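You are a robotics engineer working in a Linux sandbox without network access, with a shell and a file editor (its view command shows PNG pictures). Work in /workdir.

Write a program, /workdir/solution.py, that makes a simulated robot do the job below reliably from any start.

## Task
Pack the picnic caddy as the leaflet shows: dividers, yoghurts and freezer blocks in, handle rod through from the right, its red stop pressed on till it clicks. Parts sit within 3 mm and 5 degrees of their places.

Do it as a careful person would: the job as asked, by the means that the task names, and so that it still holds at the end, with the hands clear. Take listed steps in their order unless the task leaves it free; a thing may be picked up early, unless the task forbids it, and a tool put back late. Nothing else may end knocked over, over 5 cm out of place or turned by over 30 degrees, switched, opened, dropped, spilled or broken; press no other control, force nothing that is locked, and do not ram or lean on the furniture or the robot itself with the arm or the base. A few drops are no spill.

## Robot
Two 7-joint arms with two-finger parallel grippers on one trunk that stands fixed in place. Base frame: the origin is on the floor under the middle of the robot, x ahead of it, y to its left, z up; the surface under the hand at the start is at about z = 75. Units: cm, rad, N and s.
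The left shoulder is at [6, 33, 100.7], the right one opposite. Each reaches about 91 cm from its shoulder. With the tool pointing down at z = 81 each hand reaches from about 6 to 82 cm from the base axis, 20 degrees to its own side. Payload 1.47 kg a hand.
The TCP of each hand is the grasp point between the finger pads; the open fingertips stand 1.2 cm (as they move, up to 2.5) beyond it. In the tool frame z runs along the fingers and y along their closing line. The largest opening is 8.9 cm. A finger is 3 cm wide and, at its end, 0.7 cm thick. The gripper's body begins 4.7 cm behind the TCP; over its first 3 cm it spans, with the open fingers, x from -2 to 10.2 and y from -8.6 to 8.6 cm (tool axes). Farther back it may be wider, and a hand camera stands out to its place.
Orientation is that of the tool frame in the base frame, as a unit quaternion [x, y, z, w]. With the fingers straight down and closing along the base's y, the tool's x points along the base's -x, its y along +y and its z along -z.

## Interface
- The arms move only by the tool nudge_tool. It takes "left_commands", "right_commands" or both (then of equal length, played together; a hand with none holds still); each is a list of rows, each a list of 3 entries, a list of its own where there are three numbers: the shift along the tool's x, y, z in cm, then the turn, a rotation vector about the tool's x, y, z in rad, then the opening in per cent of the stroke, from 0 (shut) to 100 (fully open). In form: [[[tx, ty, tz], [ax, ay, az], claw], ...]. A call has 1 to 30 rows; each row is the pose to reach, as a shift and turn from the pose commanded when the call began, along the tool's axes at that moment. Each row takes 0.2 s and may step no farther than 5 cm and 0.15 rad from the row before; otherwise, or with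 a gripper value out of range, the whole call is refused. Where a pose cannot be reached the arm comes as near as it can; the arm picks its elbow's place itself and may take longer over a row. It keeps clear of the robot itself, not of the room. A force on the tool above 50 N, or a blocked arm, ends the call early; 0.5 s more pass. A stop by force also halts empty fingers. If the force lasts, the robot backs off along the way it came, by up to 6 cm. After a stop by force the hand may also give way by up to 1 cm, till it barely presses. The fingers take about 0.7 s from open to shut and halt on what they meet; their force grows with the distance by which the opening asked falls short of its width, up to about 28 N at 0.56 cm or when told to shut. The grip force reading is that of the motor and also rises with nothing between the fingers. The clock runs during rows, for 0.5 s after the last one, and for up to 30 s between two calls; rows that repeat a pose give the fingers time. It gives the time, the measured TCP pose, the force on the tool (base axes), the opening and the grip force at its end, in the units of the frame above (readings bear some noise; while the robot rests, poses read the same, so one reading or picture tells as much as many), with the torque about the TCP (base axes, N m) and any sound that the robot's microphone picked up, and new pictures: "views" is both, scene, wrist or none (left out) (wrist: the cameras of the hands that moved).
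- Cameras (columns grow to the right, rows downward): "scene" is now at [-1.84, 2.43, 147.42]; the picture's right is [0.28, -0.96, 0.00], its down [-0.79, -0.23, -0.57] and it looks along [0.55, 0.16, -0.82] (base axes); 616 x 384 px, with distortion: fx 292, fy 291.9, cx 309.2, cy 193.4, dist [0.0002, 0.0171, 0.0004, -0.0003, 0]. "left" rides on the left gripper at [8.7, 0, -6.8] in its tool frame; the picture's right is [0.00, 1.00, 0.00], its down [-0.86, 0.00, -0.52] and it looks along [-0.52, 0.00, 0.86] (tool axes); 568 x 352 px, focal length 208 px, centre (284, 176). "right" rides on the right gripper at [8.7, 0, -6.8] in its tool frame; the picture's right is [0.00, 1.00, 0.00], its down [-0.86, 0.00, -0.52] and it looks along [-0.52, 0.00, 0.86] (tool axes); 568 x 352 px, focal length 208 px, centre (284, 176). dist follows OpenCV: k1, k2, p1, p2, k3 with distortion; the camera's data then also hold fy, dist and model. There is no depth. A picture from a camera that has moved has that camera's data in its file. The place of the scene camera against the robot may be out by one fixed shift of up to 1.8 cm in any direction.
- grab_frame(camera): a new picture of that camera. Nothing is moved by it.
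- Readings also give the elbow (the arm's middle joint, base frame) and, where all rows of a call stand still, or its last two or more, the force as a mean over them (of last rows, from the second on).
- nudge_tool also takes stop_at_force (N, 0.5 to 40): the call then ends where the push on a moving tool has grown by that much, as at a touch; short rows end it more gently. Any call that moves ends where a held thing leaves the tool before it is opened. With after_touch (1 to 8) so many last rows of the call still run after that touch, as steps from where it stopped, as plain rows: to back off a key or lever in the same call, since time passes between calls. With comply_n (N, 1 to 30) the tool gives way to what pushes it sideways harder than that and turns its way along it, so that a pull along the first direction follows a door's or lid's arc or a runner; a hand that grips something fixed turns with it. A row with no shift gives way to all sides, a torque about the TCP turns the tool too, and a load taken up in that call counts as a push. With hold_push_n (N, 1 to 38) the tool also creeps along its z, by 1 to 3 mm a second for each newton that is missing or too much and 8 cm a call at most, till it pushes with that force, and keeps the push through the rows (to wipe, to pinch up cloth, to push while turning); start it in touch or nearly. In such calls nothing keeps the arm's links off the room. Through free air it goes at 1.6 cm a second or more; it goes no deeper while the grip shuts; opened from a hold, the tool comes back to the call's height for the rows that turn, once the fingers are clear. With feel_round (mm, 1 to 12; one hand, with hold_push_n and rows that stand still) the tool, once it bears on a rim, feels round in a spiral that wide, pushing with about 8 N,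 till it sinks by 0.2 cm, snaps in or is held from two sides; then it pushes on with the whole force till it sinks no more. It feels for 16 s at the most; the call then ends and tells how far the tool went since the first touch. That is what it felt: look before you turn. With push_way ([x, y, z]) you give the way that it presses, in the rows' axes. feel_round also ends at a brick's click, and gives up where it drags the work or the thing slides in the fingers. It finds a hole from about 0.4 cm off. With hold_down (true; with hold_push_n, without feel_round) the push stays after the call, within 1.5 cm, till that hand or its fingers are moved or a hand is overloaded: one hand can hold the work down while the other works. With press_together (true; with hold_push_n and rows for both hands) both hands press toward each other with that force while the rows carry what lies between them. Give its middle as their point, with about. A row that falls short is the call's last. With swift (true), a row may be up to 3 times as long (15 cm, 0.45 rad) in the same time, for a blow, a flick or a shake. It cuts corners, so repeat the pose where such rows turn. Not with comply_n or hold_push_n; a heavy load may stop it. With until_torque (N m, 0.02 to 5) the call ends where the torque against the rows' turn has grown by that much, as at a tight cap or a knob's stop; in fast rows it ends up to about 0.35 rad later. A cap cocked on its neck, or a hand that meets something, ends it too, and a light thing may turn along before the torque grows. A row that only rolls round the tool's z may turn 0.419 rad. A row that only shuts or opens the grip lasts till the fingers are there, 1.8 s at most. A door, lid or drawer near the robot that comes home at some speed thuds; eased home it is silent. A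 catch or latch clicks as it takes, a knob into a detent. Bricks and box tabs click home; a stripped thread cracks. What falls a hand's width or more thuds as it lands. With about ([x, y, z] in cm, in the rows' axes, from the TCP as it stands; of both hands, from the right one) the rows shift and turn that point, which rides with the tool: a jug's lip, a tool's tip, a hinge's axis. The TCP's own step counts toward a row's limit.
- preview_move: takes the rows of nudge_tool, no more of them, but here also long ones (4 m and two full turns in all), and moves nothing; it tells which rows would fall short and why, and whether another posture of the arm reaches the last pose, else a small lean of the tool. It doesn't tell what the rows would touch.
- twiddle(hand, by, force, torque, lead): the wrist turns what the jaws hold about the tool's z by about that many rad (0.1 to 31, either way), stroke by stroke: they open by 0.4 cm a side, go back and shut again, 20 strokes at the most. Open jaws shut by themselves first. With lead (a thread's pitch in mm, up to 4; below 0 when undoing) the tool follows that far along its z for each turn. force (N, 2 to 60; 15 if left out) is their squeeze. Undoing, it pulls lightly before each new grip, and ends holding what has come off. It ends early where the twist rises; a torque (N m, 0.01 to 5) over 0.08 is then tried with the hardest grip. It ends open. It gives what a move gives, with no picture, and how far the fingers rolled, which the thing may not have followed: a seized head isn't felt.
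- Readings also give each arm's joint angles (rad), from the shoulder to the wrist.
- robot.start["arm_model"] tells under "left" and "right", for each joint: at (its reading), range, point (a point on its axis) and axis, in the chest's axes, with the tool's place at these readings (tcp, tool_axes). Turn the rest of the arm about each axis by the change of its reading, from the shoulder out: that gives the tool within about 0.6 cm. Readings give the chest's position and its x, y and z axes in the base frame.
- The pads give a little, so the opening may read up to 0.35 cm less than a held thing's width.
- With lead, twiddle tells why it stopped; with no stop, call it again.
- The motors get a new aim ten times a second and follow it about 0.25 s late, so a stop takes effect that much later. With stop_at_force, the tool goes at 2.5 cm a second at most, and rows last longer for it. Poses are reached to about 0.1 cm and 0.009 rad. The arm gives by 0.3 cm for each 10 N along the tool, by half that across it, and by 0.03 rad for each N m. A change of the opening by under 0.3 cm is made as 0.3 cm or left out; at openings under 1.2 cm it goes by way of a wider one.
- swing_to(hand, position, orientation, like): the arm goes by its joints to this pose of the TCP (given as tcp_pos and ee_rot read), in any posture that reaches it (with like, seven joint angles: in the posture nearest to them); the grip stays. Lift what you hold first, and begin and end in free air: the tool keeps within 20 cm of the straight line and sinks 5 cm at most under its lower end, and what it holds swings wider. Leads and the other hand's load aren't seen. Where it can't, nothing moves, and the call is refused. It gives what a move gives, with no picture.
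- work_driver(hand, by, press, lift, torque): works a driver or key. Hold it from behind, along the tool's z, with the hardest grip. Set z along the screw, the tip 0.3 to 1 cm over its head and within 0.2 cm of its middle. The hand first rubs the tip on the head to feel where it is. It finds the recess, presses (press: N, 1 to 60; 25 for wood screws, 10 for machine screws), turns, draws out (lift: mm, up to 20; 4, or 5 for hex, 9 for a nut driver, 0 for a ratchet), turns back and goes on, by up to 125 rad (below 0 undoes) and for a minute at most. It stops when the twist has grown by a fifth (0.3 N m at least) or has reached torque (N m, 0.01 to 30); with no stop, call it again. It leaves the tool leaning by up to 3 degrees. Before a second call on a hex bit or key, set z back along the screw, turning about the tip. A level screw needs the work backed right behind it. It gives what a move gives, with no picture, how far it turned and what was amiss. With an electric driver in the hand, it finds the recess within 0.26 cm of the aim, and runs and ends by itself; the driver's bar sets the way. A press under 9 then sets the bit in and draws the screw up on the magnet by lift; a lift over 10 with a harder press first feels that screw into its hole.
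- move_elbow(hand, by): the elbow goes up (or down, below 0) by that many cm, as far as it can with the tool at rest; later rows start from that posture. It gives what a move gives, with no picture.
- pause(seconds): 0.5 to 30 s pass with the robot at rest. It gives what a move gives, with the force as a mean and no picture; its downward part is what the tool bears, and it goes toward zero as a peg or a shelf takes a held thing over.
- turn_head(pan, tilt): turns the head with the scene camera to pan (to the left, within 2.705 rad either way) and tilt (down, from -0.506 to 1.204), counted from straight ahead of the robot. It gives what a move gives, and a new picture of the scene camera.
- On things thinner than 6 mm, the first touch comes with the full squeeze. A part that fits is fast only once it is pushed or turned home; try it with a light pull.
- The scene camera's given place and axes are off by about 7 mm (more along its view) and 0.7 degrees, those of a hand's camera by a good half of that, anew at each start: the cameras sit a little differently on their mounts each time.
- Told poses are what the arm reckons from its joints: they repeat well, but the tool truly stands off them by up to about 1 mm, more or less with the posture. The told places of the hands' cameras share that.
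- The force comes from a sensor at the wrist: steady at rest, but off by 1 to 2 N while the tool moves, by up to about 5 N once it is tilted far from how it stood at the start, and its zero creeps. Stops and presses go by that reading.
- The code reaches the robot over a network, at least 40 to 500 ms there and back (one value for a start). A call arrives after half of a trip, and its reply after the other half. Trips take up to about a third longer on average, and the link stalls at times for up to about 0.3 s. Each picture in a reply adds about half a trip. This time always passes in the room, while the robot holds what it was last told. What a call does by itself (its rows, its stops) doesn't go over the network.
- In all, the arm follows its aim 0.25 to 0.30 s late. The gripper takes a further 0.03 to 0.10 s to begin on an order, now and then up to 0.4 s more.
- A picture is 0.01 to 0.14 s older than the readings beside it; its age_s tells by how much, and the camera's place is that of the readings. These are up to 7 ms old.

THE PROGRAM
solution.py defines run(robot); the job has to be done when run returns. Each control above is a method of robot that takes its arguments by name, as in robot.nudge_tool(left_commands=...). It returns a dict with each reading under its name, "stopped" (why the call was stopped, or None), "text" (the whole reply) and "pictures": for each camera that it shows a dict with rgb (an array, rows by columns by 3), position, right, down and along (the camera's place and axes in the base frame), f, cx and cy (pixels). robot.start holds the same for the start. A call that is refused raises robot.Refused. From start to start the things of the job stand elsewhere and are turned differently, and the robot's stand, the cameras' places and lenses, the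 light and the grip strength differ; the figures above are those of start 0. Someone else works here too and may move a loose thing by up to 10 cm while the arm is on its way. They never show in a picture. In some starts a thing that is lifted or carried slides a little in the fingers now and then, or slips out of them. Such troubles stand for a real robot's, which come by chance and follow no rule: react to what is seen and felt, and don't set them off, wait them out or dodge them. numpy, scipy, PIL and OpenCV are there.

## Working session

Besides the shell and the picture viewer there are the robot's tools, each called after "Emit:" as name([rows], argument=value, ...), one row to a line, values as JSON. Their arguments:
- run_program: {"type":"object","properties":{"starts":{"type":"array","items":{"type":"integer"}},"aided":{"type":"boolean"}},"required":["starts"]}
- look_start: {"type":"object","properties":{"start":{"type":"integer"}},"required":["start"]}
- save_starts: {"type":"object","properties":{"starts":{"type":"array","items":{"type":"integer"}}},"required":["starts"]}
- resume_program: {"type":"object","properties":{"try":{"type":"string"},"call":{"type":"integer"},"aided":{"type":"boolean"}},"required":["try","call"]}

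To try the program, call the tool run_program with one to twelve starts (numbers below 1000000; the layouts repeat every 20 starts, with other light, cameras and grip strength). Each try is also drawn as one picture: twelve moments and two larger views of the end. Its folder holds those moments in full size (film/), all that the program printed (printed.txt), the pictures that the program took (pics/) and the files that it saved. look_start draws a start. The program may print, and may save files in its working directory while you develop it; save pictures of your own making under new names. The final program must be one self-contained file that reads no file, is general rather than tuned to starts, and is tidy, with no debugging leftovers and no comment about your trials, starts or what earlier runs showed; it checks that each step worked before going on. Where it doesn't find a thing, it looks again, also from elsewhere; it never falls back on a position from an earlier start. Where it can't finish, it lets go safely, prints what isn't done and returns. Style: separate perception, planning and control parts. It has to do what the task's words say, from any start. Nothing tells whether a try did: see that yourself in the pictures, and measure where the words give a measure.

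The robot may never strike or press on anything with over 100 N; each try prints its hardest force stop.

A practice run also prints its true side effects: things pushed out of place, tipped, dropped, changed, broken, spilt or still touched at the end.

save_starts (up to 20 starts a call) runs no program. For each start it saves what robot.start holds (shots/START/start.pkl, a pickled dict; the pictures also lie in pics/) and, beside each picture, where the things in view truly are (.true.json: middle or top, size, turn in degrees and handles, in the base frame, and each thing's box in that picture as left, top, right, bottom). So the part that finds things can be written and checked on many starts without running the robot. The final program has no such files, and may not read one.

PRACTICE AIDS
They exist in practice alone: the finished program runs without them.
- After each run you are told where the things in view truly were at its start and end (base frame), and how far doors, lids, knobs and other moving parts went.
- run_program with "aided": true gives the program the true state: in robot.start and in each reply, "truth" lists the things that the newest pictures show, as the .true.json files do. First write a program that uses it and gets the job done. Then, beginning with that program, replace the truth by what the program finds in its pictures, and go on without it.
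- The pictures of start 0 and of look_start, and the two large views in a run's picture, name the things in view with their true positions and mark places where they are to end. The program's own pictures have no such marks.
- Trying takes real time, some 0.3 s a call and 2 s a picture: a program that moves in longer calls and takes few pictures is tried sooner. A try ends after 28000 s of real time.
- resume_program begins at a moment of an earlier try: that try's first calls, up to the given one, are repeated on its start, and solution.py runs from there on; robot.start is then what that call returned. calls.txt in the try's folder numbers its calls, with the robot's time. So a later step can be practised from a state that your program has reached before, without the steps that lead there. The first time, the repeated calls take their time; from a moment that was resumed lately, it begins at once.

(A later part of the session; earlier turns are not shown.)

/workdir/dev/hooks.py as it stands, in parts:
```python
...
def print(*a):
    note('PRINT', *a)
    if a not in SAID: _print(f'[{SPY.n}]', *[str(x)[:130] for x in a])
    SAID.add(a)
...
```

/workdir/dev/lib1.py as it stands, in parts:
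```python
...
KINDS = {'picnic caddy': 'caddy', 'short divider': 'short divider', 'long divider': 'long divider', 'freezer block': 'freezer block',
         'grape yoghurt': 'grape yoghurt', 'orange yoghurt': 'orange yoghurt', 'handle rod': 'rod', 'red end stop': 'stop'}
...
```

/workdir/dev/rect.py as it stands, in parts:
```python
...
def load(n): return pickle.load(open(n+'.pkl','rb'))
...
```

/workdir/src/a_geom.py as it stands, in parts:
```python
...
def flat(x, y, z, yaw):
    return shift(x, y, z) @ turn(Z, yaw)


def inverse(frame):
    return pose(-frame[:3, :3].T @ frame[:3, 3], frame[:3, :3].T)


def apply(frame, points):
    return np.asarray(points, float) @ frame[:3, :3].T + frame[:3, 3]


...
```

```bash
cd /workdir; grep -n "^32[2-7] " runs/021_start5/log.txt | cut -c1-220; grep -n -E "DROP|PRINT|plan|handover|rest|FORGET" runs/021_start13/notes.txt | cut -c1-200 | head -70; cat dev/lib1.py | head -80
```

```text
246:322 nudge_tool 882.5 {} ('L', 2, [49.02, 0.16, 99.07], [13.02, 22.4, 127.61], 2.129, 6.0, [-0.1, 0.5, 0.0]) 
247:323 nudge_tool 886.3 {} ('L', 14, [50.58, 1.4, 94.33], [14.61, 22.41, 127.21], 0.51, 6.0, [-0.3, 0.2, 0.1]) 
248:324 nudge_tool 890.4 {} ('L', 16, [52.3, 2.66, 89.32], [16.1, 21.2, 126.09], -1.286, 6.0, [-0.1, 0.4, 0.3]) 
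249:326 nudge_tool 892.6 {} ('L', 2, [52.38, 2.69, 88.07], [16.39, 20.71, 125.7], -1.309, 6.0, [-0.1, 0.4, 0.2]) 
250:327 nudge_tool 894.9 {'stop_at_force': 7} ('L', 7, [52.46, 2.65, 86.76], [16.69, 20.12, 125.3], -1.326, 6.04, [-0.2, 0.5, 0.9]) STOP
12:39 97   plan freezer block 0.22 right [ 38.47 -36.55  80.2 ] tool z [ 0. -0. -1.] grip [0.  0.  3.4] yaw 88 open 6.04 0.1s
19:53 131   rest freezer block in caddy [-2.84  2.84  5.55] [-0. -0.  1.] 0.84
22:56 134   plan freezer block 0.03 right [ 47.71 -36.86  80.23] tool z [ 0.  0. -1.] grip [0.  0.  3.4] yaw -91 open 6.04 0.1s
29:69 164   rest freezer block in caddy [ 2.84 -2.84  5.55] [-0. -0.  1.] 0.84
32:72 167   plan grape yoghurt 0.26 left [ 48.45 -14.01  80.31] tool z [ 0.    0.01 -1.  ] grip [0.   0.   4.18] yaw 99 open 6.18 1.9s
36:80 187 DROP grape yoghurt 4.8 10
37:84 193 PRINT put in the grape yoghurt: the grape yoghurt slipped out of the left hand
39:84 193 FORGET grape yoghurt [ 47.97 -14.47  92.67]
42:88 194 FORGET orange yoghurt [ 38.97 -21.34  80.33]
45:97 219   rest orange yoghurt  [ 36.04 -25.96  77.55] [-0.72 -0.68  0.13] 0.84
46:97 219   rest grape yoghurt  [ 44.17 -17.5   76.94] [-0.85 -0.53  0.04] 0.88
47:97 219   plan grape yoghurt 1.27 right [ 48.2  -21.62  80.32] tool z [ 0. -0. -1.] grip [ 0.6  -0.    4.18] yaw 89 open 6.18 1.5s
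54:110 256   rest grape yoghurt in caddy [-8.52  2.84  5.6 ] [-0. -0.  1.] 0.87
57:113 259   plan grape yoghurt 0.7 right [ 47.97 -29.2   80.3 ] tool z [ 0. -0. -1.] grip [0.39 0.46 4.18] yaw 139 open 6.18 1.8s
61:121 275 DROP grape yoghurt 1.9 18
62:125 280 PRINT put in the grape yoghurt: the grape yoghurt slipped out of the right hand
64:125 280 FORGET grape yoghurt [ 46.86 -29.87  89.83]
69:137 302   rest grape yoghurt  [ 39.37 -34.81  76.65] [ 0.86  0.5  -0.07] 0.65
70:137 302   plan grape yoghurt 2.95 right [ 44.22 -17.14  76.98] tool z [-0.13  0.13 -0.98] grip [-1.66  0.29 -2.2 ] yaw -147 open 6.18 3.6s
71:137 302   plan grape yoghurt 2.95 right [ 44.22 -17.14  76.98] tool z [-0.13  0.13 -0.98] grip [-1.66  0.29 -2.2 ] yaw -147 open 6.18 3.7s
75:145 326   handover 1.37 [0.   0.7  0.71] [0.   0.   5.88] [ 0.  0. -1.] 9.0s
83:170 391   rest grape yoghurt in caddy [2.84 2.84 5.6 ] [0. 0. 1.] 0.64
89:188 454   rest grape yoghurt in caddy [2.84 2.84 5.6 ] [-0. -0.  1.] 0.87
92:191 458   plan grape yoghurt 3.94 right [ 39.37 -34.81  76.65] tool z [ 0.31  0.18 -0.93] grip [-1.53  0.   -1.51] yaw 30 open 5.48 3.1s
93:191 458   plan grape yoghurt 3.94 right [ 39.37 -34.81  76.65] tool z [ 0.31  0.18 -0.93] grip [-1.53  0.   -1.51] yaw 30 open 5.48 3.1s
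95:196 473 PRINT put in the grape yoghurt: the grape yoghurt is not where it was
99:200 475   plan grape yoghurt 4.06 right [ 39.81 -34.63  76.67] tool z [ 0.32  0.18 -0.93] grip [-1.53  0.   -2.91] yaw -151 open 5.48 3.2s
100:200 475   plan grape yoghurt 4.06 right [ 39.81 -34.63  76.67] tool z [ 0.32  0.18 -0.93] grip [-1.53  0.   -2.91] yaw -151 open 5.48 3.2s
104:208 498 DROP grape yoghurt 0.8 24
105:212 504 PRINT put in the grape yoghurt: the grape yoghurt slipped out of the right hand
107:212 504 FORGET grape yoghurt [ 38.7  -35.16  83.88]
112:225 527   rest grape yoghurt  [ 37.92 -34.98  76.96] [ 0.93  0.35 -0.09] 0.62
113:225 527   plan grape yoghurt 3.7 right [ 37.92 -34.98  76.96] tool z [ 0.27  0.23 -0.93] grip [-1.43 -0.52 -1.51] yaw 18 open 6.18 2.4s
114:225 527   plan grape yoghurt 3.7 right [ 37.92 -34.98  76.96] tool z [ 0.27  0.23 -0.93] grip [-1.43 -0.52 -1.51] yaw 18 open 6.18 2.4s
118:232 546   handover 0.28 [0.   0.84 0.54] [-0.59 -0.1   4.18] [ 0.  0. -1.] 3.7s
120:237 560 PRINT put in the grape yoghurt: the grape yoghurt is not where it was
124:240 560   handover 0.27 [0.   0.84 0.54] [-0.59 -0.1   4.18] [ 0.  0. -1.] 3.5s
126:246 579 PRINT put in the grape yoghurt: the grape yoghurt is not where it was
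130:249 579   handover 0.27 [0.   0.84 0.54] [-0.59 -0.1   4.18] [ 0.  0. -1.] 3.5s
132:255 598 PRINT put in the grape yoghurt: the grape yoghurt is not where it was
136:259 600   handover 0.27 [0.   0.84 0.54] [-0.59 -0.1   4.18] [ 0.  0. -1.] 3.6s
138:265 619 PRINT put in the grape yoghurt: the grape yoghurt is not where it was
142:269 632   rest grape yoghurt  [ 38.05 -34.94  76.95] [ 0.91  0.4  -0.09] 0.48
143:271 636   plan orange yoghurt 0.99 left [ 39.19 -13.71  80.28] tool z [ 0.    0.01 -1.  ] grip [ 0.52 -0.3   4.16] yaw 59 open 6.35 3.0s
150:288 678   rest orange yoghurt in caddy [-8.52 -2.84  5.6 ] [-0.  0.  1.] 0.9
153:291 681   plan orange yoghurt 0.99 right [ 38.86 -29.09  80.28] tool z [-0.  0. -1.] grip [0.   0.   4.16] yaw -131 open 6.35 2.2s
160:304 714   rest orange yoghurt in caddy [-2.84 -2.84  5.6 ] [-0.  0.  1.] 0.89
163:307 717   plan orange yoghurt 1.66 right [ 36.21 -25.74  77.66] tool z [-0.11 -0.08 -0.99] grip [-1.66  0.   -0.8 ] yaw -139 open 6.35 0.4s
164:307 717   plan orange yoghurt 1.66 right [ 36.21 -25.74  77.66] tool z [-0.11 -0.08 -0.99] grip [-1.66  0.   -0.8 ] yaw -139 open 6.35 0.4s
166:310 723 PRINT put in the orange yoghurt: the orange yoghurt is not where it was
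170:314 725   plan orange yoghurt 1.17 right [ 38.33 -27.73  77.66] tool z [-0.11 -0.08 -0.99] grip [-0.86  0.   -0.8 ] yaw -139 open 6.35 0.3s
171:314 725   plan orange yoghurt 1.17 right [ 38.33 -27.73  77.66] tool z [-0.11 -0.08 -0.99] grip [-0.86  0.   -0.8 ] yaw -139 open 6.35 0.4s
175:321 739   handover 0.39 [0.   0.71 0.71] [-0.6   0.    4.16] [ 0.  0. -1.] 4.4s
182:341 792   rest orange yoghurt in caddy [ 8.52 -2.84  5.6 ] [-0. -0.  1.] 0.94
189:357 827 PRINT put in all yoghurts and freezer blocks: the fingers met something on their way to the freezer block
199:379 872   rest freezer block in caddy [-2.84  2.84  5.55] [-0. -0.  1.] 0.97
205:392 900   rest grape yoghurt in caddy [2.84 2.84 5.6 ] [-0. -0.  1.] 0.87
207:395 903   plan grape yoghurt 1.88 right [ 38.05 -36.25  76.95] tool z [-0.07 -0.07 -0.99] grip [-1.66 -0.29 -0.8 ] yaw -159 open 6.18 0.5s
208:395 903   plan grape yoghurt 1.88 right [ 38.05 -36.25  76.95] tool z [-0.07 -0.07 -0.99] grip [-1.66 -0.29 -0.8 ] yaw -159 open 6.18 0.6s
212:402 919   handover 1.76 [0.   0.71 0.71] [-0.39 -0.46  4.18] [ 0.  0. -1.] 10.8s
214:407 940 PRINT put in all yoghurts and freezer blocks: the grape yoghurt is not where it was
220:420 967   handover 1.75 [0.   0.71 0.71] [-0.39 -0.46  4.18] [ 0.  0. -1.] 10.7s
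222:428 996 PRINT put in all yoghurts and freezer blocks: the grape yoghurt is not where it was
228:441 1023   handover 1.75 [0.   0.71 0.71] [-0.39 -0.46  4.18] [ 0.  0. -1.] 10.5s
230:449 1052 PRINT put in all yoghurts and freezer blocks: the grape yoghurt is not where it was
236:463 1080   handover 1.75 [0.   0.71 0.71] [-0.39 -0.46  4.18] [ 0.  0. -1.] 10.4s
238:472 1110 PRINT put in all yoghurts and freezer blocks: the grape yoghurt is not where it was
244:485 1137   handover 1.76 [0.   0.71 0.71] [-0.39 -0.46  4.18] [ 0.  0. -1.] 10.3s
251:511 1206 PRINT put in all yoghurts and freezer blocks: the grape yoghurt met something on its way down
253:516 1222 PRINT clearing up: the left hand fell short by 5.9 cm (out of reach)
import glob, json, pickle, sys, time
exec(''.join(open(f).read() for f in sorted(glob.glob('/workdir/src/*.py'))))
np.set_printoptions(precision=2, suppress=True, linewidth=200)
KINDS = {'picnic caddy': 'caddy', 'short divider': 'short divider', 'long divider': 'long divider', 'freezer block': 'freezer block',
         'grape yoghurt': 'grape yoghurt', 'orange yoghurt': 'orange yoghurt', 'handle rod': 'rod', 'red end stop': 'stop'}
def true_bodies(s):
    T = json.load(open(f'/workdir/shots/{s % 20}/pics/000_scene.true.json'))['things']
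    L = [t for t in T if 'long div' in t['name']][0]; I = [t for t in T if 'sealed' in t['name'] or 'freezer' in t['name']]
    B = [Body('tray', flat(*L['centre'][:2], 75, L['yaw']) @ shift(y=-8)), Body('tray', flat(*np.mean([t['centre'][:2] for t in I], 0), 75, I[0]['yaw']))]
    for t in T:
        k = [v for n, v in KINDS.items() if n in t['name']]
        if k:
            c = list(t['centre'])
            if k[0] == 'caddy': c[2] = 75
            B.append(Body(k[0], flat(*c, t['yaw']) if k[0] != 'rod' else flat(*c, L['yaw']) @ turn(Y, 90)))
    return B
def new_mounts():
    m = {hand: Mount(spreads(0.4, 0.4, 0.5, 0.6, 0.6, 0.6)) for hand in HANDS}
    m['scene'] = Mount(spreads(1.2, 1.2, 1.2, 0.8, 0.8, 0.8)); return m
def start_views(s, mounts):
    st = pickle.load(open(f'/workdir/shots/{s}/start.pkl', 'rb'))
    class R: start = st
    a = Arms(R)
    return [View(c, st['pictures'][c], mounts[c], a.tools, a.openings, a.elbows) for c in ('scene', 'left', 'right')], a
def load_view(f, mounts, with_error=False):
    d = pickle.load(open(f, 'rb'))
    t = d['told']
    pic = dict(rgb=cv2.imdecode(d['rgb'], 1), position=t[:3, 3], right=t[:3, 0], down=t[:3, 1], along=t[:3, 2], f=d['focal'][0], fy=d['focal'][1], cx=d['centre'][0] + .5, cy=d['centre'][1] + .5)
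    if with_error: mounts[d['cam']].error = d['error']
    v = View(d['cam'], pic, mounts[d['cam']], d['tools'], d['openings'], d.get('elbows') or {h: posture(h, d['tools'][h])[1] for h in HANDS}); v.d = d
    return v
def labels(view, bodies, step=2):
    """ray cast: index of body per sampled pixel, and the hit point in the body's frame"""
    px = np.stack(np.meshgrid(np.arange(0, view.size[0], step), np.arange(0, view.size[1], step)), -1)
    rays = view.rays(px.reshape(-1, 2)); eye = view.camera[:3, 3]
    best = np.full(len(rays), 1e9); lab = np.full(len(rays), -1); hit = np.zeros((len(rays), 3))
    for i, (sol, fr) in enumerate([(b.shape, b.at(view.tools)) for b in bodies] + view.arms):
        back = inverse(fr); e = apply(back, eye); r = rays @ back[:3, :3].T
        idx = np.nonzero(sol.may_block(e, e + 200 * r))[0]
        if not len(idx): continue
        rate = (r[idx].astype('f4') @ sol.normals).reshape(len(idx), *sol.planes.shape[:2]); rate[rate == 0] = 1e-9
        cr = -(sol.planes[..., :3] @ e + sol.planes[..., 3]) / rate
        en = np.where(rate < 0, cr, 0).max(2); lv = np.where(rate > 0, cr, 1e9).min(2)
        t = np.where(lv > en, en, 1e9).min(1); w = t < best[idx]
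        best[idx[w]] = t[w]; lab[idx[w]] = i if i < len(bodies) else -2; hit[idx[w]] = e + r[idx[w]] * t[w, None]
    return lab.reshape(px.shape[:2]), hit.reshape(*px.shape[:2], 3), px
def draw(view, bodies, s=2):
    im = cv2.resize(view.rgb[..., ::-1], None, fx=s, fy=s, interpolation=cv2.INTER_CUBIC).copy()
    for b in bodies:
        t = Trace(view, b, [o for o in bodies if o is not b])
        if len(t.points):
            for p in t.place()[1]: cv2.circle(im, tuple(np.round(((p + .5) * s - .5) * 8).astype(int)), 6, (0, 255, 0), -1, cv2.LINE_AA, 3)
    return im if view.name == 'scene' else im[::-1, ::-1]
def load_table(d, mounts=None):
    T = Table()
    if mounts: T.mounts = mounts
    B = [Body(b[0], inverse(d['tools'][b[2]]) @ b[1], b[2]) if b[2] else Body(b[0], b[1]) for b in d['bodies']]
    T.trays, T.caddy, T.parts = B[:2], B[2], B[3:]
    for p in T.parts:
        if not p.carrier and not T.caddy.carrier: T.rest(p, p.pose)
    return T
def true_err(b, v):
    T = [t for t in v.d['truth'] or [] if any(n in t['name'] and k == b.kind for n, k in KINDS.items())]
    if not T: return np.full(3, np.nan)
    p = b.at(v.tools)[:3, 3] + 7.85 * Z * (b.kind == 'caddy')
    return p - min(T, key=lambda t: np.linalg.norm(p - t['centre']))['centre']
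```

View /workdir/runs/021_start5/o0325.jpg

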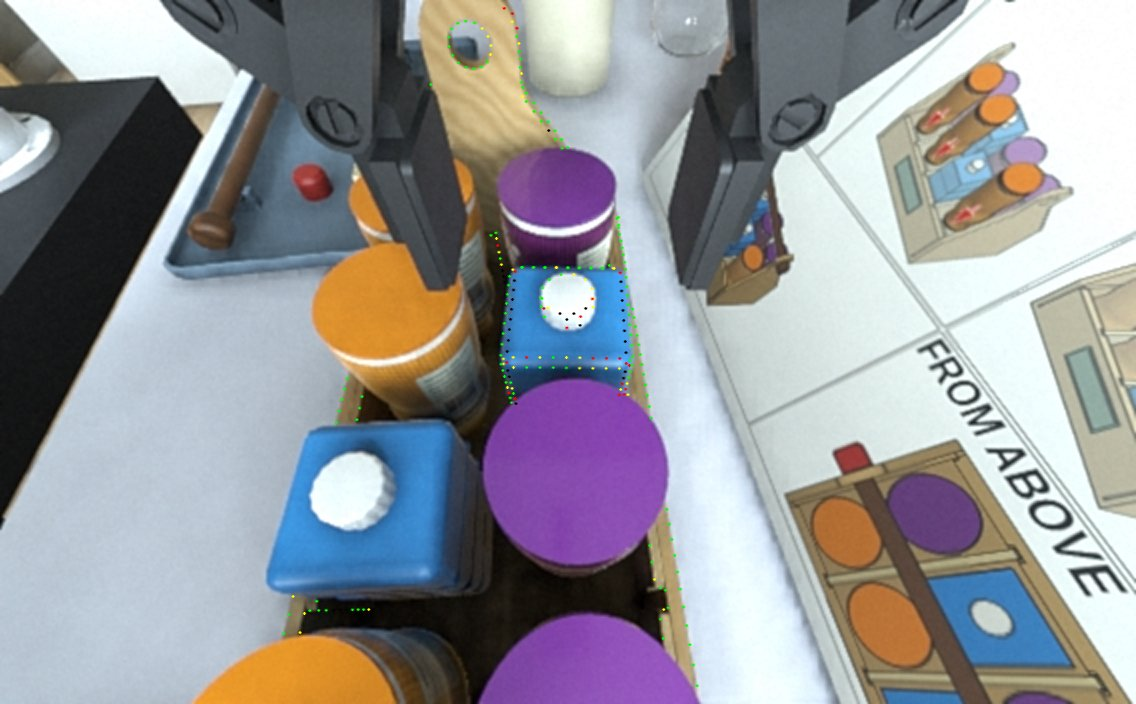

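```bash
cd /workdir; grep -n -E "caddy s" runs/021_start5/notes.txt | head -42 | cut -c1-175; cat > dev/final_err.py <<'EOF'
exec(open('/workdir/dev/lib1.py').read())
def errs(truth):
    C = [t for t in truth if 'picnic caddy' in t['name']][0]
    return C
for run in sys.argv[1:]:
  for dd in sorted(glob.glob(f'/workdir/runs/{run}*')):
    fs = sorted(glob.glob(dd + '/v*.pkl'))
    if not fs: continue
    T = {}
    for f in fs[-12:]:
        for t in pickle.load(open(f, 'rb'))['truth'] or []: T[t['name']] = t
    C = [t for t in T.values() if 'picnic caddy' in t['name']]
    if not C: continue
    C = C[0]; fr = flat(*C['centre'][:2], 75, C['yaw'])
    print(dd[-12:], C['yaw'], len(T))
    for t in T.values():
        k = [v for n, v in KINDS.items() if n in t['name']]
        if k and k[0] != 'caddy':
            p = apply(inverse(fr), t['centre']); print('  ', t['name'][:28], p.round(2), t['yaw'], t['tilt'])
EOF
python dev/final_err.py 021_start5
```

```text
13:41 112   see s+l+r | caddy s0.91 d0.02/0.2 err[0.03 0.03 0.06] tilt 0
15:49 136   see r+r+r+r | caddy s0.94 d0.08/0.3 err[0.1  0.07 0.05] tilt 0
22:63 179   see r | caddy s0.94 d0.13/0.1 err[-0.03  0.06  0.08] tilt 0 | freezer block@r s0.78 d0.04/0.5 err[ 0.06  0.06 -0.04] tilt 1
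26:69 194   see r | caddy s0.93 d0.05/0.0 err[-0.08  0.06  0.09] tilt 0 | freezer block s0.82 d0.03/0.9 err[-0.07  0.05  0.08] tilt 0
32:79 218   see r | caddy s0.96 d0.08/0.1 err[-0.01  0.04  0.09] tilt 0 | freezer block@r s0.91 d0.09/0.3 err[-0.1   0.05  0.02] tilt 0
36:85 232   see r | caddy s0.94 d0.02/0.1 err[-0.01  0.06  0.09] tilt 0 | freezer block s0.93 d0.13/0.1 err[-0.02  0.02  0.09] tilt 0
46:101 262   see s+l+r | caddy s0.98 d0.09/0.2 err[ 0.03 -0.01  0.07] tilt 0
48:110 290   see r+r+r+r | caddy s0.98 d0.07/0.3 err[0.04 0.06 0.06] tilt 0
55:119 315   see r | caddy s0.98 d0.03/0.2 err[0.01 0.05 0.06] tilt 0 | grape yoghurt@r s0.85 d0.20/0.4 err[-0.09  0.23 -0.1 ] tilt 0
59:126 332   see r | caddy s0.95 d0.07/0.0 err[-0.03  0.11  0.08] tilt 0 | grape yoghurt s0.92 d0.10/0.0 err[-0.04  0.07  0.02] tilt 0
69:142 360   see s+l+r | caddy s0.93 d0.04/0.0 err[0.01 0.12 0.07] tilt 0
71:150 383   see r+r+r+r | caddy s0.97 d0.08/0.1 err[0.04 0.05 0.06] tilt 0
78:160 411   see r | caddy s0.97 d0.06/0.2 err[-0.01  0.08  0.07] tilt 0 | grape yoghurt@r s0.86 d0.40/1.3 err[-0.32  0.38 -0.23] tilt 0
79:164 420   see l+r | caddy s0.97 d0.03/0.1 err[0.02 0.08 0.07] tilt 0 | grape yoghurt@r s0.73 d0.10/0.5 err[-0.27  0.29 -0.2 ] tilt 0
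83:171 437   see r | caddy s0.96 d0.09/0.1 err[-0.03  0.15  0.09] tilt 0 | grape yoghurt s0.85 d0.34/0.0 err[-0.05  0.01  0.06] tilt 0
84:176 453   see r | caddy s0.85 d0.35/0.1 err[0.01 0.5  0.09] tilt 0 | grape yoghurt s0.88 d0.15/0.1 err[-0.08  0.24  0.07] tilt 0
89:185 469   see r | caddy s0.97 d0.42/0.1 err[-0.02  0.07  0.1 ] tilt 0 | grape yoghurt s0.83 d0.13/0.0 err[-0.06 -0.31  0.05] tilt 0
100:209 538   see r | caddy s1.00 d0.05/0.0 err[0.   0.03 0.09] tilt 0 | grape yoghurt@r s0.88 d0.27/0.4 err[-0.04 -0.38 -0.1 ] tilt 2
104:216 557   see r | caddy s0.90 d0.06/0.1 err[-0.03  0.09  0.11] tilt 0 | grape yoghurt s0.95 d0.20/0.0 err[-0.01  0.03  0.05] tilt 0
105:220 564   see r | caddy s0.92 d0.01/0.0 err[-0.03  0.08  0.11] tilt 0 | grape yoghurt s0.97 d0.16/0.0 err[-0.04 -0.14  0.06] tilt 0
110:229 580   see r | caddy s0.95 d0.03/0.0 err[-0.02  0.05  0.11] tilt 0 | grape yoghurt s0.97 d0.07/0.0 err[-0.1  -0.14  0.05] tilt 0
116:240 609   see l | caddy s0.79 d0.17/0.5 err[ 0.13 -0.02  0.11] tilt 0 | orange yoghurt@l s0.90 d0.09/0.5 err[ 0.09 -0.04  0.01] tilt 0
120:247 627   see l | caddy s0.92 d0.10/0.3 err[0.19 0.04 0.05] tilt 0 | orange yoghurt s0.86 d0.13/0.0 err[ 0.08 -0.07  0.05] tilt 0
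126:258 656   see r | caddy s1.00 d0.23/0.6 err[-0.04  0.05  0.06] tilt 0 | orange yoghurt@r s0.87 d0.08/0.4 err[-0.08  0.08  0.05] tilt 1
130:264 671   see r | caddy s0.93 d0.10/0.2 err[-0.01  0.14  0.08] tilt 0 | orange yoghurt s0.89 d0.25/0.0 err[ 0.06 -0.03  0.04] tilt 0
131:269 715   see l | caddy s0.94 d0.12/0.1 err[0.08 0.22 0.06] tilt 0 | orange yoghurt s0.90 d0.20/0.0 err[ 0.09 -0.12  0.04] tilt 0
136:278 731   see l | caddy s0.99 d0.30/0.0 err[ 0.06 -0.08  0.05] tilt 0 | orange yoghurt s0.92 d0.06/0.1 err[ 0.03 -0.38  0.01] tilt 0
142:290 776   see r | caddy s0.99 d0.09/0.1 err[-0.02 -0.04  0.03] tilt 0 | orange yoghurt@r s0.98 d0.05/0.3 err[-0.01  0.06  0.12] tilt 0
146:297 793   see r | caddy s0.96 d0.20/0.2 err[-0.01  0.16  0.04] tilt 0 | orange yoghurt s0.70 d0.27/0.0 err[0.02 0.01 0.05] tilt 0
147:301 827   see r | caddy s0.98 d0.16/0.1 err[-0.    0.    0.04] tilt 0 | orange yoghurt s0.74 d0.08/0.0 err[ 0.04 -0.23  0.05] tilt 0
152:310 842   see r | caddy s0.96 d0.17/0.1 err[-0.02  0.17  0.06] tilt 0 | orange yoghurt s0.75 d0.07/0.0 err[-0.05  0.02  0.07] tilt 0
154:321 871   see l+l+l+l | caddy s0.96 d0.22/0.4 err[ 0.05 -0.03  0.01] tilt 0
156:325 890   see l | caddy s0.98 d0.02/0.2 err[ 0.06 -0.05  0.01] tilt 0 | freezer block s0.91 d0.05/0.6 err[ 0.06  0.01 -0.02] tilt 0
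160:331 897   see s+l+r | caddy s0.95 d0.04/0.1 err[ 0.02 -0.05  0.02] tilt 0
162:342 928   see r+r+r+r | caddy s0.97 d0.09/0.1 err[-0.04  0.01  0.03] tilt 0
164:349 951   see l | caddy s0.98 d0.11/0.1 err[ 0.04 -0.06  0.02] tilt 0 | freezer block s0.97 d0.05/0.1 err[ 0.03 -0.01  0.01] tilt 0
168:355 957   see s+l+r | caddy s0.97 d0.03/0.1 err[ 0.04 -0.03  0.01] tilt 0
170:367 990   see r+r+r+r | caddy s0.97 d0.09/0.1 err[-0.04  0.    0.02] tilt 0
172:374 1011   see l | caddy s0.98 d0.10/0.1 err[ 0.03 -0.07  0.  ] tilt 0 | freezer block s0.89 d0.03/0.4 err[ 0.03 -0.04  0.02] tilt 0
176:380 1017   see s+l+r | caddy s0.97 d0.04/0.1 err[ 0.02 -0.04 -0.01] tilt 0
178:391 1049   see r+r+r+r | caddy s0.97 d0.09/0.1 err[-0.05  0.01  0.01] tilt 0
180:398 1072   see l | caddy s0.95 d0.11/0.1 err[ 0.03 -0.07 -0.01] tilt 0 | freezer block s0.97 d0.05/0.5 err[ 0.01 -0.03  0.03] tilt 0
s/021_start5 -95.0 9
   short divider [-36.79 -15.47   2.8 ] -90.0 0
   long divider [-30.27  -5.06   2.8 ] -90.0 0
   handle rod [-28.95 -20.2    2.  ] -74.0 90
   sealed grape yoghurt [2.55 2.93 5.6 ] -99.0 0
   blue freezer block [-2.98  3.05  5.5 ] -99.0 0
   sealed orange yoghurt [-3.15 -2.99  5.6 ] -99.0 0
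   red end stop [-22.01 -14.57   1.3 ] -90.0 0
```

```bash
cd /workdir; sed -n 62,72p runs/021_start13/notes.txt | cut -c1-260;  sed -n 92,124p runs/021_start13/notes.txt | cut -c1-230; cat src/d_find.py
```

```text
125 280 PRINT put in the grape yoghurt: the grape yoghurt slipped out of the right hand
125 280 RECOVER
125 280 FORGET grape yoghurt [ 46.86 -29.87  89.83]
129 281   see s+l+r | caddy s0.99 d0.05/0.1 err[0.06 0.13 0.09] tilt 0
129 281   see s+l+r | orange yoghurt s0.95 d0.13/0.0 err[-0.05 -0.07  0.01] tilt 0 | orange yoghurt s0.97 d0.07/0.1 err[ 0.02 -0.07 -0.02] tilt 0 | grape yoghurt s0.96 d0.05/0.0 err[-0.02  0.07  0.07] tilt 0 | freezer block s0.99 d0.15/0.6 err[0.11 0.   0.07] 
137 302   see r+r+r+r | caddy s0.99 d0.02/0.1 err[0.08 0.13 0.1 ] tilt 0
137 302   see r+r+r+r | orange yoghurt s0.96 d0.16/0.1 err[ 0.03  0.07 -0.01] tilt 0 | orange yoghurt s0.96 d0.08/0.1 err[ 0.01  0.   -0.02] tilt 0 | grape yoghurt s0.94 d0.13/0.0 err[ 0.03 -0.06  0.06] tilt 0 | freezer block s0.94 d0.06/0.3 err[ 0.16 -0.05  0
137 302   rest grape yoghurt  [ 39.37 -34.81  76.65] [ 0.86  0.5  -0.07] 0.65
137 302   plan grape yoghurt 2.95 right [ 44.22 -17.14  76.98] tool z [-0.13  0.13 -0.98] grip [-1.66  0.29 -2.2 ] yaw -147 open 6.18 3.6s
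137 302   plan grape yoghurt 2.95 right [ 44.22 -17.14  76.98] tool z [-0.13  0.13 -0.98] grip [-1.66  0.29 -2.2 ] yaw -147 open 6.18 3.7s
140 317   see r | grape yoghurt s0.74 d0.59/1.0 err[-0.41 -0.05 -0.72] tilt 88
191 458   plan grape yoghurt 3.94 right [ 39.37 -34.81  76.65] tool z [ 0.31  0.18 -0.93] grip [-1.53  0.   -1.51] yaw 30 open 5.48 3.1s
191 458   plan grape yoghurt 3.94 right [ 39.37 -34.81  76.65] tool z [ 0.31  0.18 -0.93] grip [-1.53  0.   -1.51] yaw 30 open 5.48 3.1s
196 473   see r | grape yoghurt s0.54 d0.00/0.0 err[-0.33 -0.01 -1.05] tilt 88
196 473 PRINT put in the grape yoghurt: the grape yoghurt is not where it was
196 473 RECOVER
200 475   see s+l+r | caddy s0.97 d0.12/0.2 err[0.08 0.17 0.11] tilt 0
200 475   see s+l+r | orange yoghurt s0.93 d0.07/0.1 err[ 0.03  0.   -0.01] tilt 0 | orange yoghurt s0.91 d0.10/0.1 err[ 0.08  0.07 -0.03] tilt 0 | grape yoghurt s0.93 d0.19/0.0 err[0.03 0.17 0.06] tilt 0 | freezer block s0.98 d0.
200 475   plan grape yoghurt 4.06 right [ 39.81 -34.63  76.67] tool z [ 0.32  0.18 -0.93] grip [-1.53  0.   -2.91] yaw -151 open 5.48 3.2s
200 475   plan grape yoghurt 4.06 right [ 39.81 -34.63  76.67] tool z [ 0.32  0.18 -0.93] grip [-1.53  0.   -2.91] yaw -151 open 5.48 3.2s
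204 491   see r | grape yoghurt s0.74 d0.35/3.0 err[-0.19 -0.02 -1.03] tilt 88
206 495   feel right 7 False short [ 0.01 -0.05 -0.01] [-0.4 -0.2  0. ]
207 496   grip right grape yoghurt asked 4.15 got 4.37 7.6
208 498 DROP grape yoghurt 0.8 24
212 504 PRINT put in the grape yoghurt: the grape yoghurt slipped out of the right hand
212 504 RECOVER
212 504 FORGET grape yoghurt [ 38.7  -35.16  83.88]
217 506   see s+l+r | caddy s1.00 d0.11/0.1 err[0.05 0.06 0.11] tilt 0
217 506   see s+l+r | orange yoghurt s0.92 d0.17/0.0 err[-0.03  0.16  0.  ] tilt 0 | orange yoghurt s0.96 d0.17/0.1 err[ 0.1  -0.09 -0.03] tilt 0 | grape yoghurt s0.98 d0.03/0.0 err[-0.01  0.08  0.07] tilt 0 | freezer block s1.00 
225 527   see r+r+r+r | caddy s0.96 d0.13/0.2 err[0.12 0.17 0.1 ] tilt 0
225 527   see r+r+r+r | orange yoghurt s0.97 d0.14/0.1 err[ 0.06  0.05 -0.02] tilt 0 | orange yoghurt s0.95 d0.14/0.1 err[ 0.05  0.03 -0.01] tilt 0 | grape yoghurt s1.00 d0.14/0.0 err[0.01 0.06 0.06] tilt 0 | freezer block s1.00 d
225 527   rest grape yoghurt  [ 37.92 -34.98  76.96] [ 0.93  0.35 -0.09] 0.62
225 527   plan grape yoghurt 3.7 right [ 37.92 -34.98  76.96] tool z [ 0.27  0.23 -0.93] grip [-1.43 -0.52 -1.51] yaw 18 open 6.18 2.4s
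225 527   plan grape yoghurt 3.7 right [ 37.92 -34.98  76.96] tool z [ 0.27  0.23 -0.93] grip [-1.43 -0.52 -1.51] yaw 18 open 6.18 2.4s
228 538   see r | grape yoghurt s0.62 d0.14/3.2 err[-0.25  0.16 -0.65] tilt 88
230 543   feel right 7 False short [-0.05 -0.08 -0.06] [-0.3  0.   0. ]
231 544   grip right grape yoghurt asked 4.15 got 4.37 8.9
232 546   handover 0.28 [0.   0.84 0.54] [-0.59 -0.1   4.18] [ 0.  0. -1.] 3.7s
237 560   see l+r | grape yoghurt@r s0.43 d0.00/0.0 err[ 0.09  0.26 -0.69] tilt 126
237 560 PRINT put in the grape yoghurt: the grape yoghurt is not where it was
237 560 RECOVER
240 560   see s+l+r | caddy s0.98 d0.07/0.1 err[0.08 0.11 0.1 ] tilt 0
240 560   see s+l+r | orange yoghurt s0.93 d0.15/0.0 err[-0.04 -0.06 -0.02] tilt 0 | orange yoghurt s0.93 d0.12/0.0 err[-0.07  0.03 -0.02] tilt 0 | grape yoghurt s0.98 d0.12/0.0 err[0.01 0.12 0.04] tilt 0 | freezer block s0.96 d0.
240 560   handover 0.27 [0.   0.84 0.54] [-0.59 -0.1   4.18] [ 0.  0. -1.] 3.5s


# ======================================================================================
# Perception: finding things by their colour and shape
# ======================================================================================

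YAW_STEPS = {'tray': 3, 'caddy': 5, 'short divider': 6, 'long divider': 3, 'rod': 2.5}
ON_A_TRAY = ('freezer block', 'grape yoghurt', 'orange yoghurt', 'short divider')
UPSIDE_DOWN = turn(X, 180)
RESTING = spreads(0.6, 0.6, 0.04, 0.2, 0.2, 4)
PROPPED = spreads(0.6, 0.6, 0.6, 4, 4, 4)


def pixel_grid(view):
    return np.stack(np.meshgrid(*map(np.arange, view.size)), -1)


def balance_white(view):
    """Take the camera's colour cast from the bright, nearly grey pixels at the table's level."""
    spots = view.on_level(pixel_grid(view)[::3, ::3], TABLE_TOP)
    colours = view.rgb[::3, ::3][(np.abs(spots[..., :2] - [42, 15]) < [20, 50]).all(-1)].astype('f4')
    colours = colours[(colours.max(1) < 250) & (colours.min(1) > 0.8 * colours.max(1))]
    if len(colours) > 100:
        colours = colours[colours.sum(1) >= np.median(colours.sum(1))]
        view.mount.gains = np.median(colours.mean(1, keepdims=True) / colours, axis=0)


def free_range(view, kind, known):
    """For each pixel, how far it sees before a known body; 0 on the arms, and on bodies with the kind's colour."""
    ranges, eye = np.full(view.rgb.shape[:2], 500, 'f4'), view.camera[:3, 3]
    things = [(*arm, True) for arm in view.arms]
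    things += [(body.shape, body.at(view.tools), body.kind == kind) for body in known if body.kind != 'tray']
    for solids, frame, masked in things:
        own = np.full_like(ranges, 500)
        pieces = [apply(frame, corners) for corners in solids.corners]
        for reach, points in sorted(((np.linalg.norm(p - eye, axis=1).max(), p) for p in pieces), key=lambda p: -p[0]):
            if (apply(inverse(view.camera), points)[:, 2] > 0.5).all():
                cv2.fillConvexPoly(own, cv2.convexHull(view.project(points)[0].round().astype(np.int32)), reach)
        covered = own < 500
        if masked or view.likeness(kind)[covered].sum() > 0.12 * covered.sum():
            own[covered] = 0
        ranges = np.minimum(ranges, own)
    for cover in ON_A_TRAY if kind == 'tray' else ():
        ranges[view.likeness(cover) > 0.5] = 0
    return cv2.erode(ranges, np.ones((3, 3)))


class Evidence:
    """How much the views speak for a kind of thing at points in space; 0.2 where they don't see."""

    def __init__(self, kind, views, known):
        self.kind = kind
        self.layers = [(view, np.dstack([view.likeness(kind), free_range(view, kind, known)])) for view in views]

    def __call__(self, points):
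        like, seen = 0.005, 0.025
        for view, image in self.layers:
            pixels, inside = view.project(points)
            colour, free = np.moveaxis(sample(image, pixels, cv2.INTER_NEAREST), -1, 0)
            distance = np.linalg.norm(points - view.camera[:3, 3], axis=-1)
            weight = inside * (distance < free) * (30 / distance) ** 2
            like, seen = like + weight * colour, seen + weight
        return like / seen

    def score(self, frame):
        points, weights = probes(SHAPES[self.kind], frame)
        return float(self(points[None])[0] @ weights)


def attitudes(kind, fallen):
    """The ways, up to a half turn, in which a kind of thing stands or lies."""
    if kind == 'rod' or fallen:
        tipped = turn(X if 'divider' in kind else Y, 90)
        return [turn(Z, yaw) @ tipped for yaw in np.arange(0, 180, YAW_STEPS.get(kind, 12))]
    if kind == 'freezer block':
        return [turn(Z, yaw) for yaw in range(0, 90, 10)]
    return [turn(Z, yaw) for yaw in np.arange(0, 180, YAW_STEPS.get(kind, 180))]


@lru_cache(None)
def filling(shape, count):
    """Points inside a shape. They crowd toward its ends, which alone tell where it lies along its length."""
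    points = shape.low + (shape.high - shape.low) * np.random.default_rng(0).beta(0.6, 0.6, (8000, 3))
    return points[shape.depth(points) < 0][:count]


def probes(shape, frame, cell=0.4):
    """Points inside a shape at a pose, and points just beside it, with the weights that make a score of their colour."""
    inside = filling(shape, round(400 * cell ** 1.5 + 50))
    beside, random = inside.copy(), np.random.default_rng(0)
    axes = np.argsort(np.abs(frame[2, :3]))
    for index, point in enumerate(beside):
        axis, side = axes[index % 2], index % 4 // 2 * 2 - 1
        point[axis] = side * (shape.high[axis] + random.uniform(1, 3.5) * cell)
    return apply(frame, np.vstack([inside, beside])), np.repeat([1, -0.7], len(inside)) / len(inside)


def at_rest(shape, attitude):
    """The pose in which a shape that is turned so rests on the level 0."""
    return moved(attitude, -apply(attitude, np.vstack(shape.corners))[:, 2].min() * Z)


def candidates(evidence, area, count, fallen=False, floor=TABLE_TOP):
    """The likeliest poses, with their scores, at rest on a floor within an area that is given by its corners."""
    kind = evidence.kind
    shape, cell = SHAPES[kind], 0.8 if kind in ('tray', 'caddy') else 0.4
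    rim = int(np.linalg.norm(np.maximum(-shape.low, shape.high)[:2 if kind == 'tray' else 3]) / cell) + 8
    xs, ys = (np.arange(low - rim * cell, high + rim * cell, cell) for low, high in zip(*area))
    grid = np.stack(np.meshgrid(xs, ys, [floor], indexing='ij'), -1)[:, :, 0]

    @lru_cache(None)
    def level(height):
        return evidence(grid + (TRAY_FLOOR + height * cell) * Z)

    def score_map(frame):
        points, weights = probes(shape, frame, cell)
        return sum(weight * level(k)[rim + i:len(xs) - rim + i, rim + j:len(ys) - rim + j]
                   for (i, j, k), weight in zip(np.round(points / cell).astype(int), weights))

    frames = [at_rest(shape, attitude) for attitude in attitudes(kind, fallen)]
    scores = np.array([score_map(frame) for frame in frames])
    best = scores.max(0)
    peaks = np.argwhere((best >= cv2.dilate(best, np.ones((7, 7)))) & (best > max(0.15, 0.4 * best.max())))
    peaks = sorted(peaks, key=lambda peak: -best[tuple(peak)])[:count]
    return [(float(best[i, j]), moved(frames[scores[:, i, j].argmax()], grid[rim + i, rim + j])) for i, j in peaks]


def leaning(evidence, frame):
    """The score and the pose, near a given one and at any slant, that has a shape most in its colour."""
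    random, points = np.random.default_rng(0), filling(SHAPES[evidence.kind], 120) @ frame[:3, :3].T
    mean, spread = np.zeros(6), np.diag(spreads(1.2, 1.2, 1.5, 20, 20, 12) ** 2)
    for _ in range(20):
        draws = random.multivariate_normal(mean, spread, 200)
        placed = points @ Rotation.from_rotvec(-draws[:, 3:]).as_matrix() + (frame[:3, 3] + draws[:, :3])[:, None]
        scores = (evidence(placed) * (placed[..., 2] > TABLE_TOP)).mean(1) - 0.03 * (draws[:, 3:] ** 2).sum(1)
        best = draws[np.argsort(-scores)[:30]]
        mean, spread = best.mean(0), 0.6 * np.cov(best.T) + 0.4 * spread
    return float(scores.max()), pose(frame[:3, 3] + mean[:3], rotation(mean[3:]) @ frame[:3, :3])


def floor_under(frame, known):
    """The height of the tray or the table under a pose."""
    on_tray = any((np.abs(apply(inverse(body.pose), frame[:3, 3])) < body.shape.high)[:2].all()
                  for body in known if body.kind == 'tray')
    return TABLE_TOP + TRAY_FLOOR * on_tray


def overlap(body, others):
    """Whether a body takes up room that one of the others has."""
    points = apply(body.at(), filling(body.shape, 150))
    return any(np.mean(other.shape.depth(apply(inverse(other.at()), points)) < 0) > 0.06
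               for other in others if other.kind != 'tray' and not holder(other))


def variants(kind, frame):
    """Poses that the colour alone hardly tells from a given one."""
    frames = [frame]
    if kind == 'freezer block':
        frames += [frame @ turn(Z, 30), frame @ turn(Z, -30)]
    if kind == 'rod':
        frames += [moved(frame, ROD_CRADLE * Z)]
    if kind in ('rod', 'stop') or frame[2, 2] < 0.7:
        frames += [frame @ UPSIDE_DOWN for frame in frames]
    return frames


def best_fit(kind, frame, views, known, spread):
    """The body that fits the views best, of those at about a pose."""
    bodies = [Body(kind, variant) for variant in variants(kind, frame)]
    near = sorted(views, key=lambda view: -fame(view, bodies[0]))[:4]
    for body in bodies:
        fit(near, {body: spread}, known, reaches=(8, 5, 3, 2))
        if 0.4 < body.support < AMPLE_SUPPORT and (kind == 'rod' or 'divider' in kind):
            try_around(near, body, body.pose, known, spread, 0.0)
        if not stands(body.pose):
            fit(near, {body: PROPPED}, known)
    return max(bodies, key=merit)


def choose(evidence, frames, views, known, count, spread):
    """Fit a body at each of some poses; gives the best of those that are clearly seen and clear of each other."""
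    bodies = [best_fit(evidence.kind, frame, views, known, spread) for frame in frames]
    totals = [merit(body) + evidence.score(body.pose) for body in bodies]
    found = []
    for index in np.argsort(totals)[::-1]:
        if totals[index] > 1.25 and len(found) < count and not overlap(bodies[index], known + found):
            found.append(bodies[index])
    return found


def grounded(frame, known):
    """A pose that was found at the table's level, raised onto the tray if it lies over one."""
    return moved(frame, (floor_under(frame, known) - TABLE_TOP) * Z)


def find(kind, views, area, known, count):
    """Up to count further bodies of a kind that rest in the usual way within an area."""
    evidence = Evidence(kind, views, known)
    frames = [grounded(frame, known) for _, frame in candidates(evidence, area, count + 2)]
    return choose(evidence, frames, views, known, count, RESTING)


def find_fallen(kind, views, floors, known, count):
    """Up to count further bodies of a kind that lie or lean anyhow; floors pairs areas with their heights."""
    evidence = Evidence(kind, views, known)
    seeds = [seed for (area, floor), fallen in product(floors, (False, True))
             for seed in candidates(evidence, area, count + 1, fallen, floor)]
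    frames = [grounded(frame, known) for frame in best_of(seeds, count + 3)]
    frames = frames[:count + 1] + best_of([leaning(evidence, frame) for frame in frames], count + 1)
    return choose(evidence, frames, views, known, count, PROPPED)


def best_of(scored, count):
    return [frame for _, frame in sorted(scored, key=lambda pair: -pair[0])[:count]]


def fame(view, body):
    """How large and how whole a view would show a body."""
    frame = body.at(view.tools)
    inside = view.project(apply(frame, body.shape.skeleton))[1]
    return inside.mean() / np.linalg.norm(frame[:3, 3] - view.camera[:3, 3])


def stands(frame):
    return abs(frame[2, 2]) > 0.97
```

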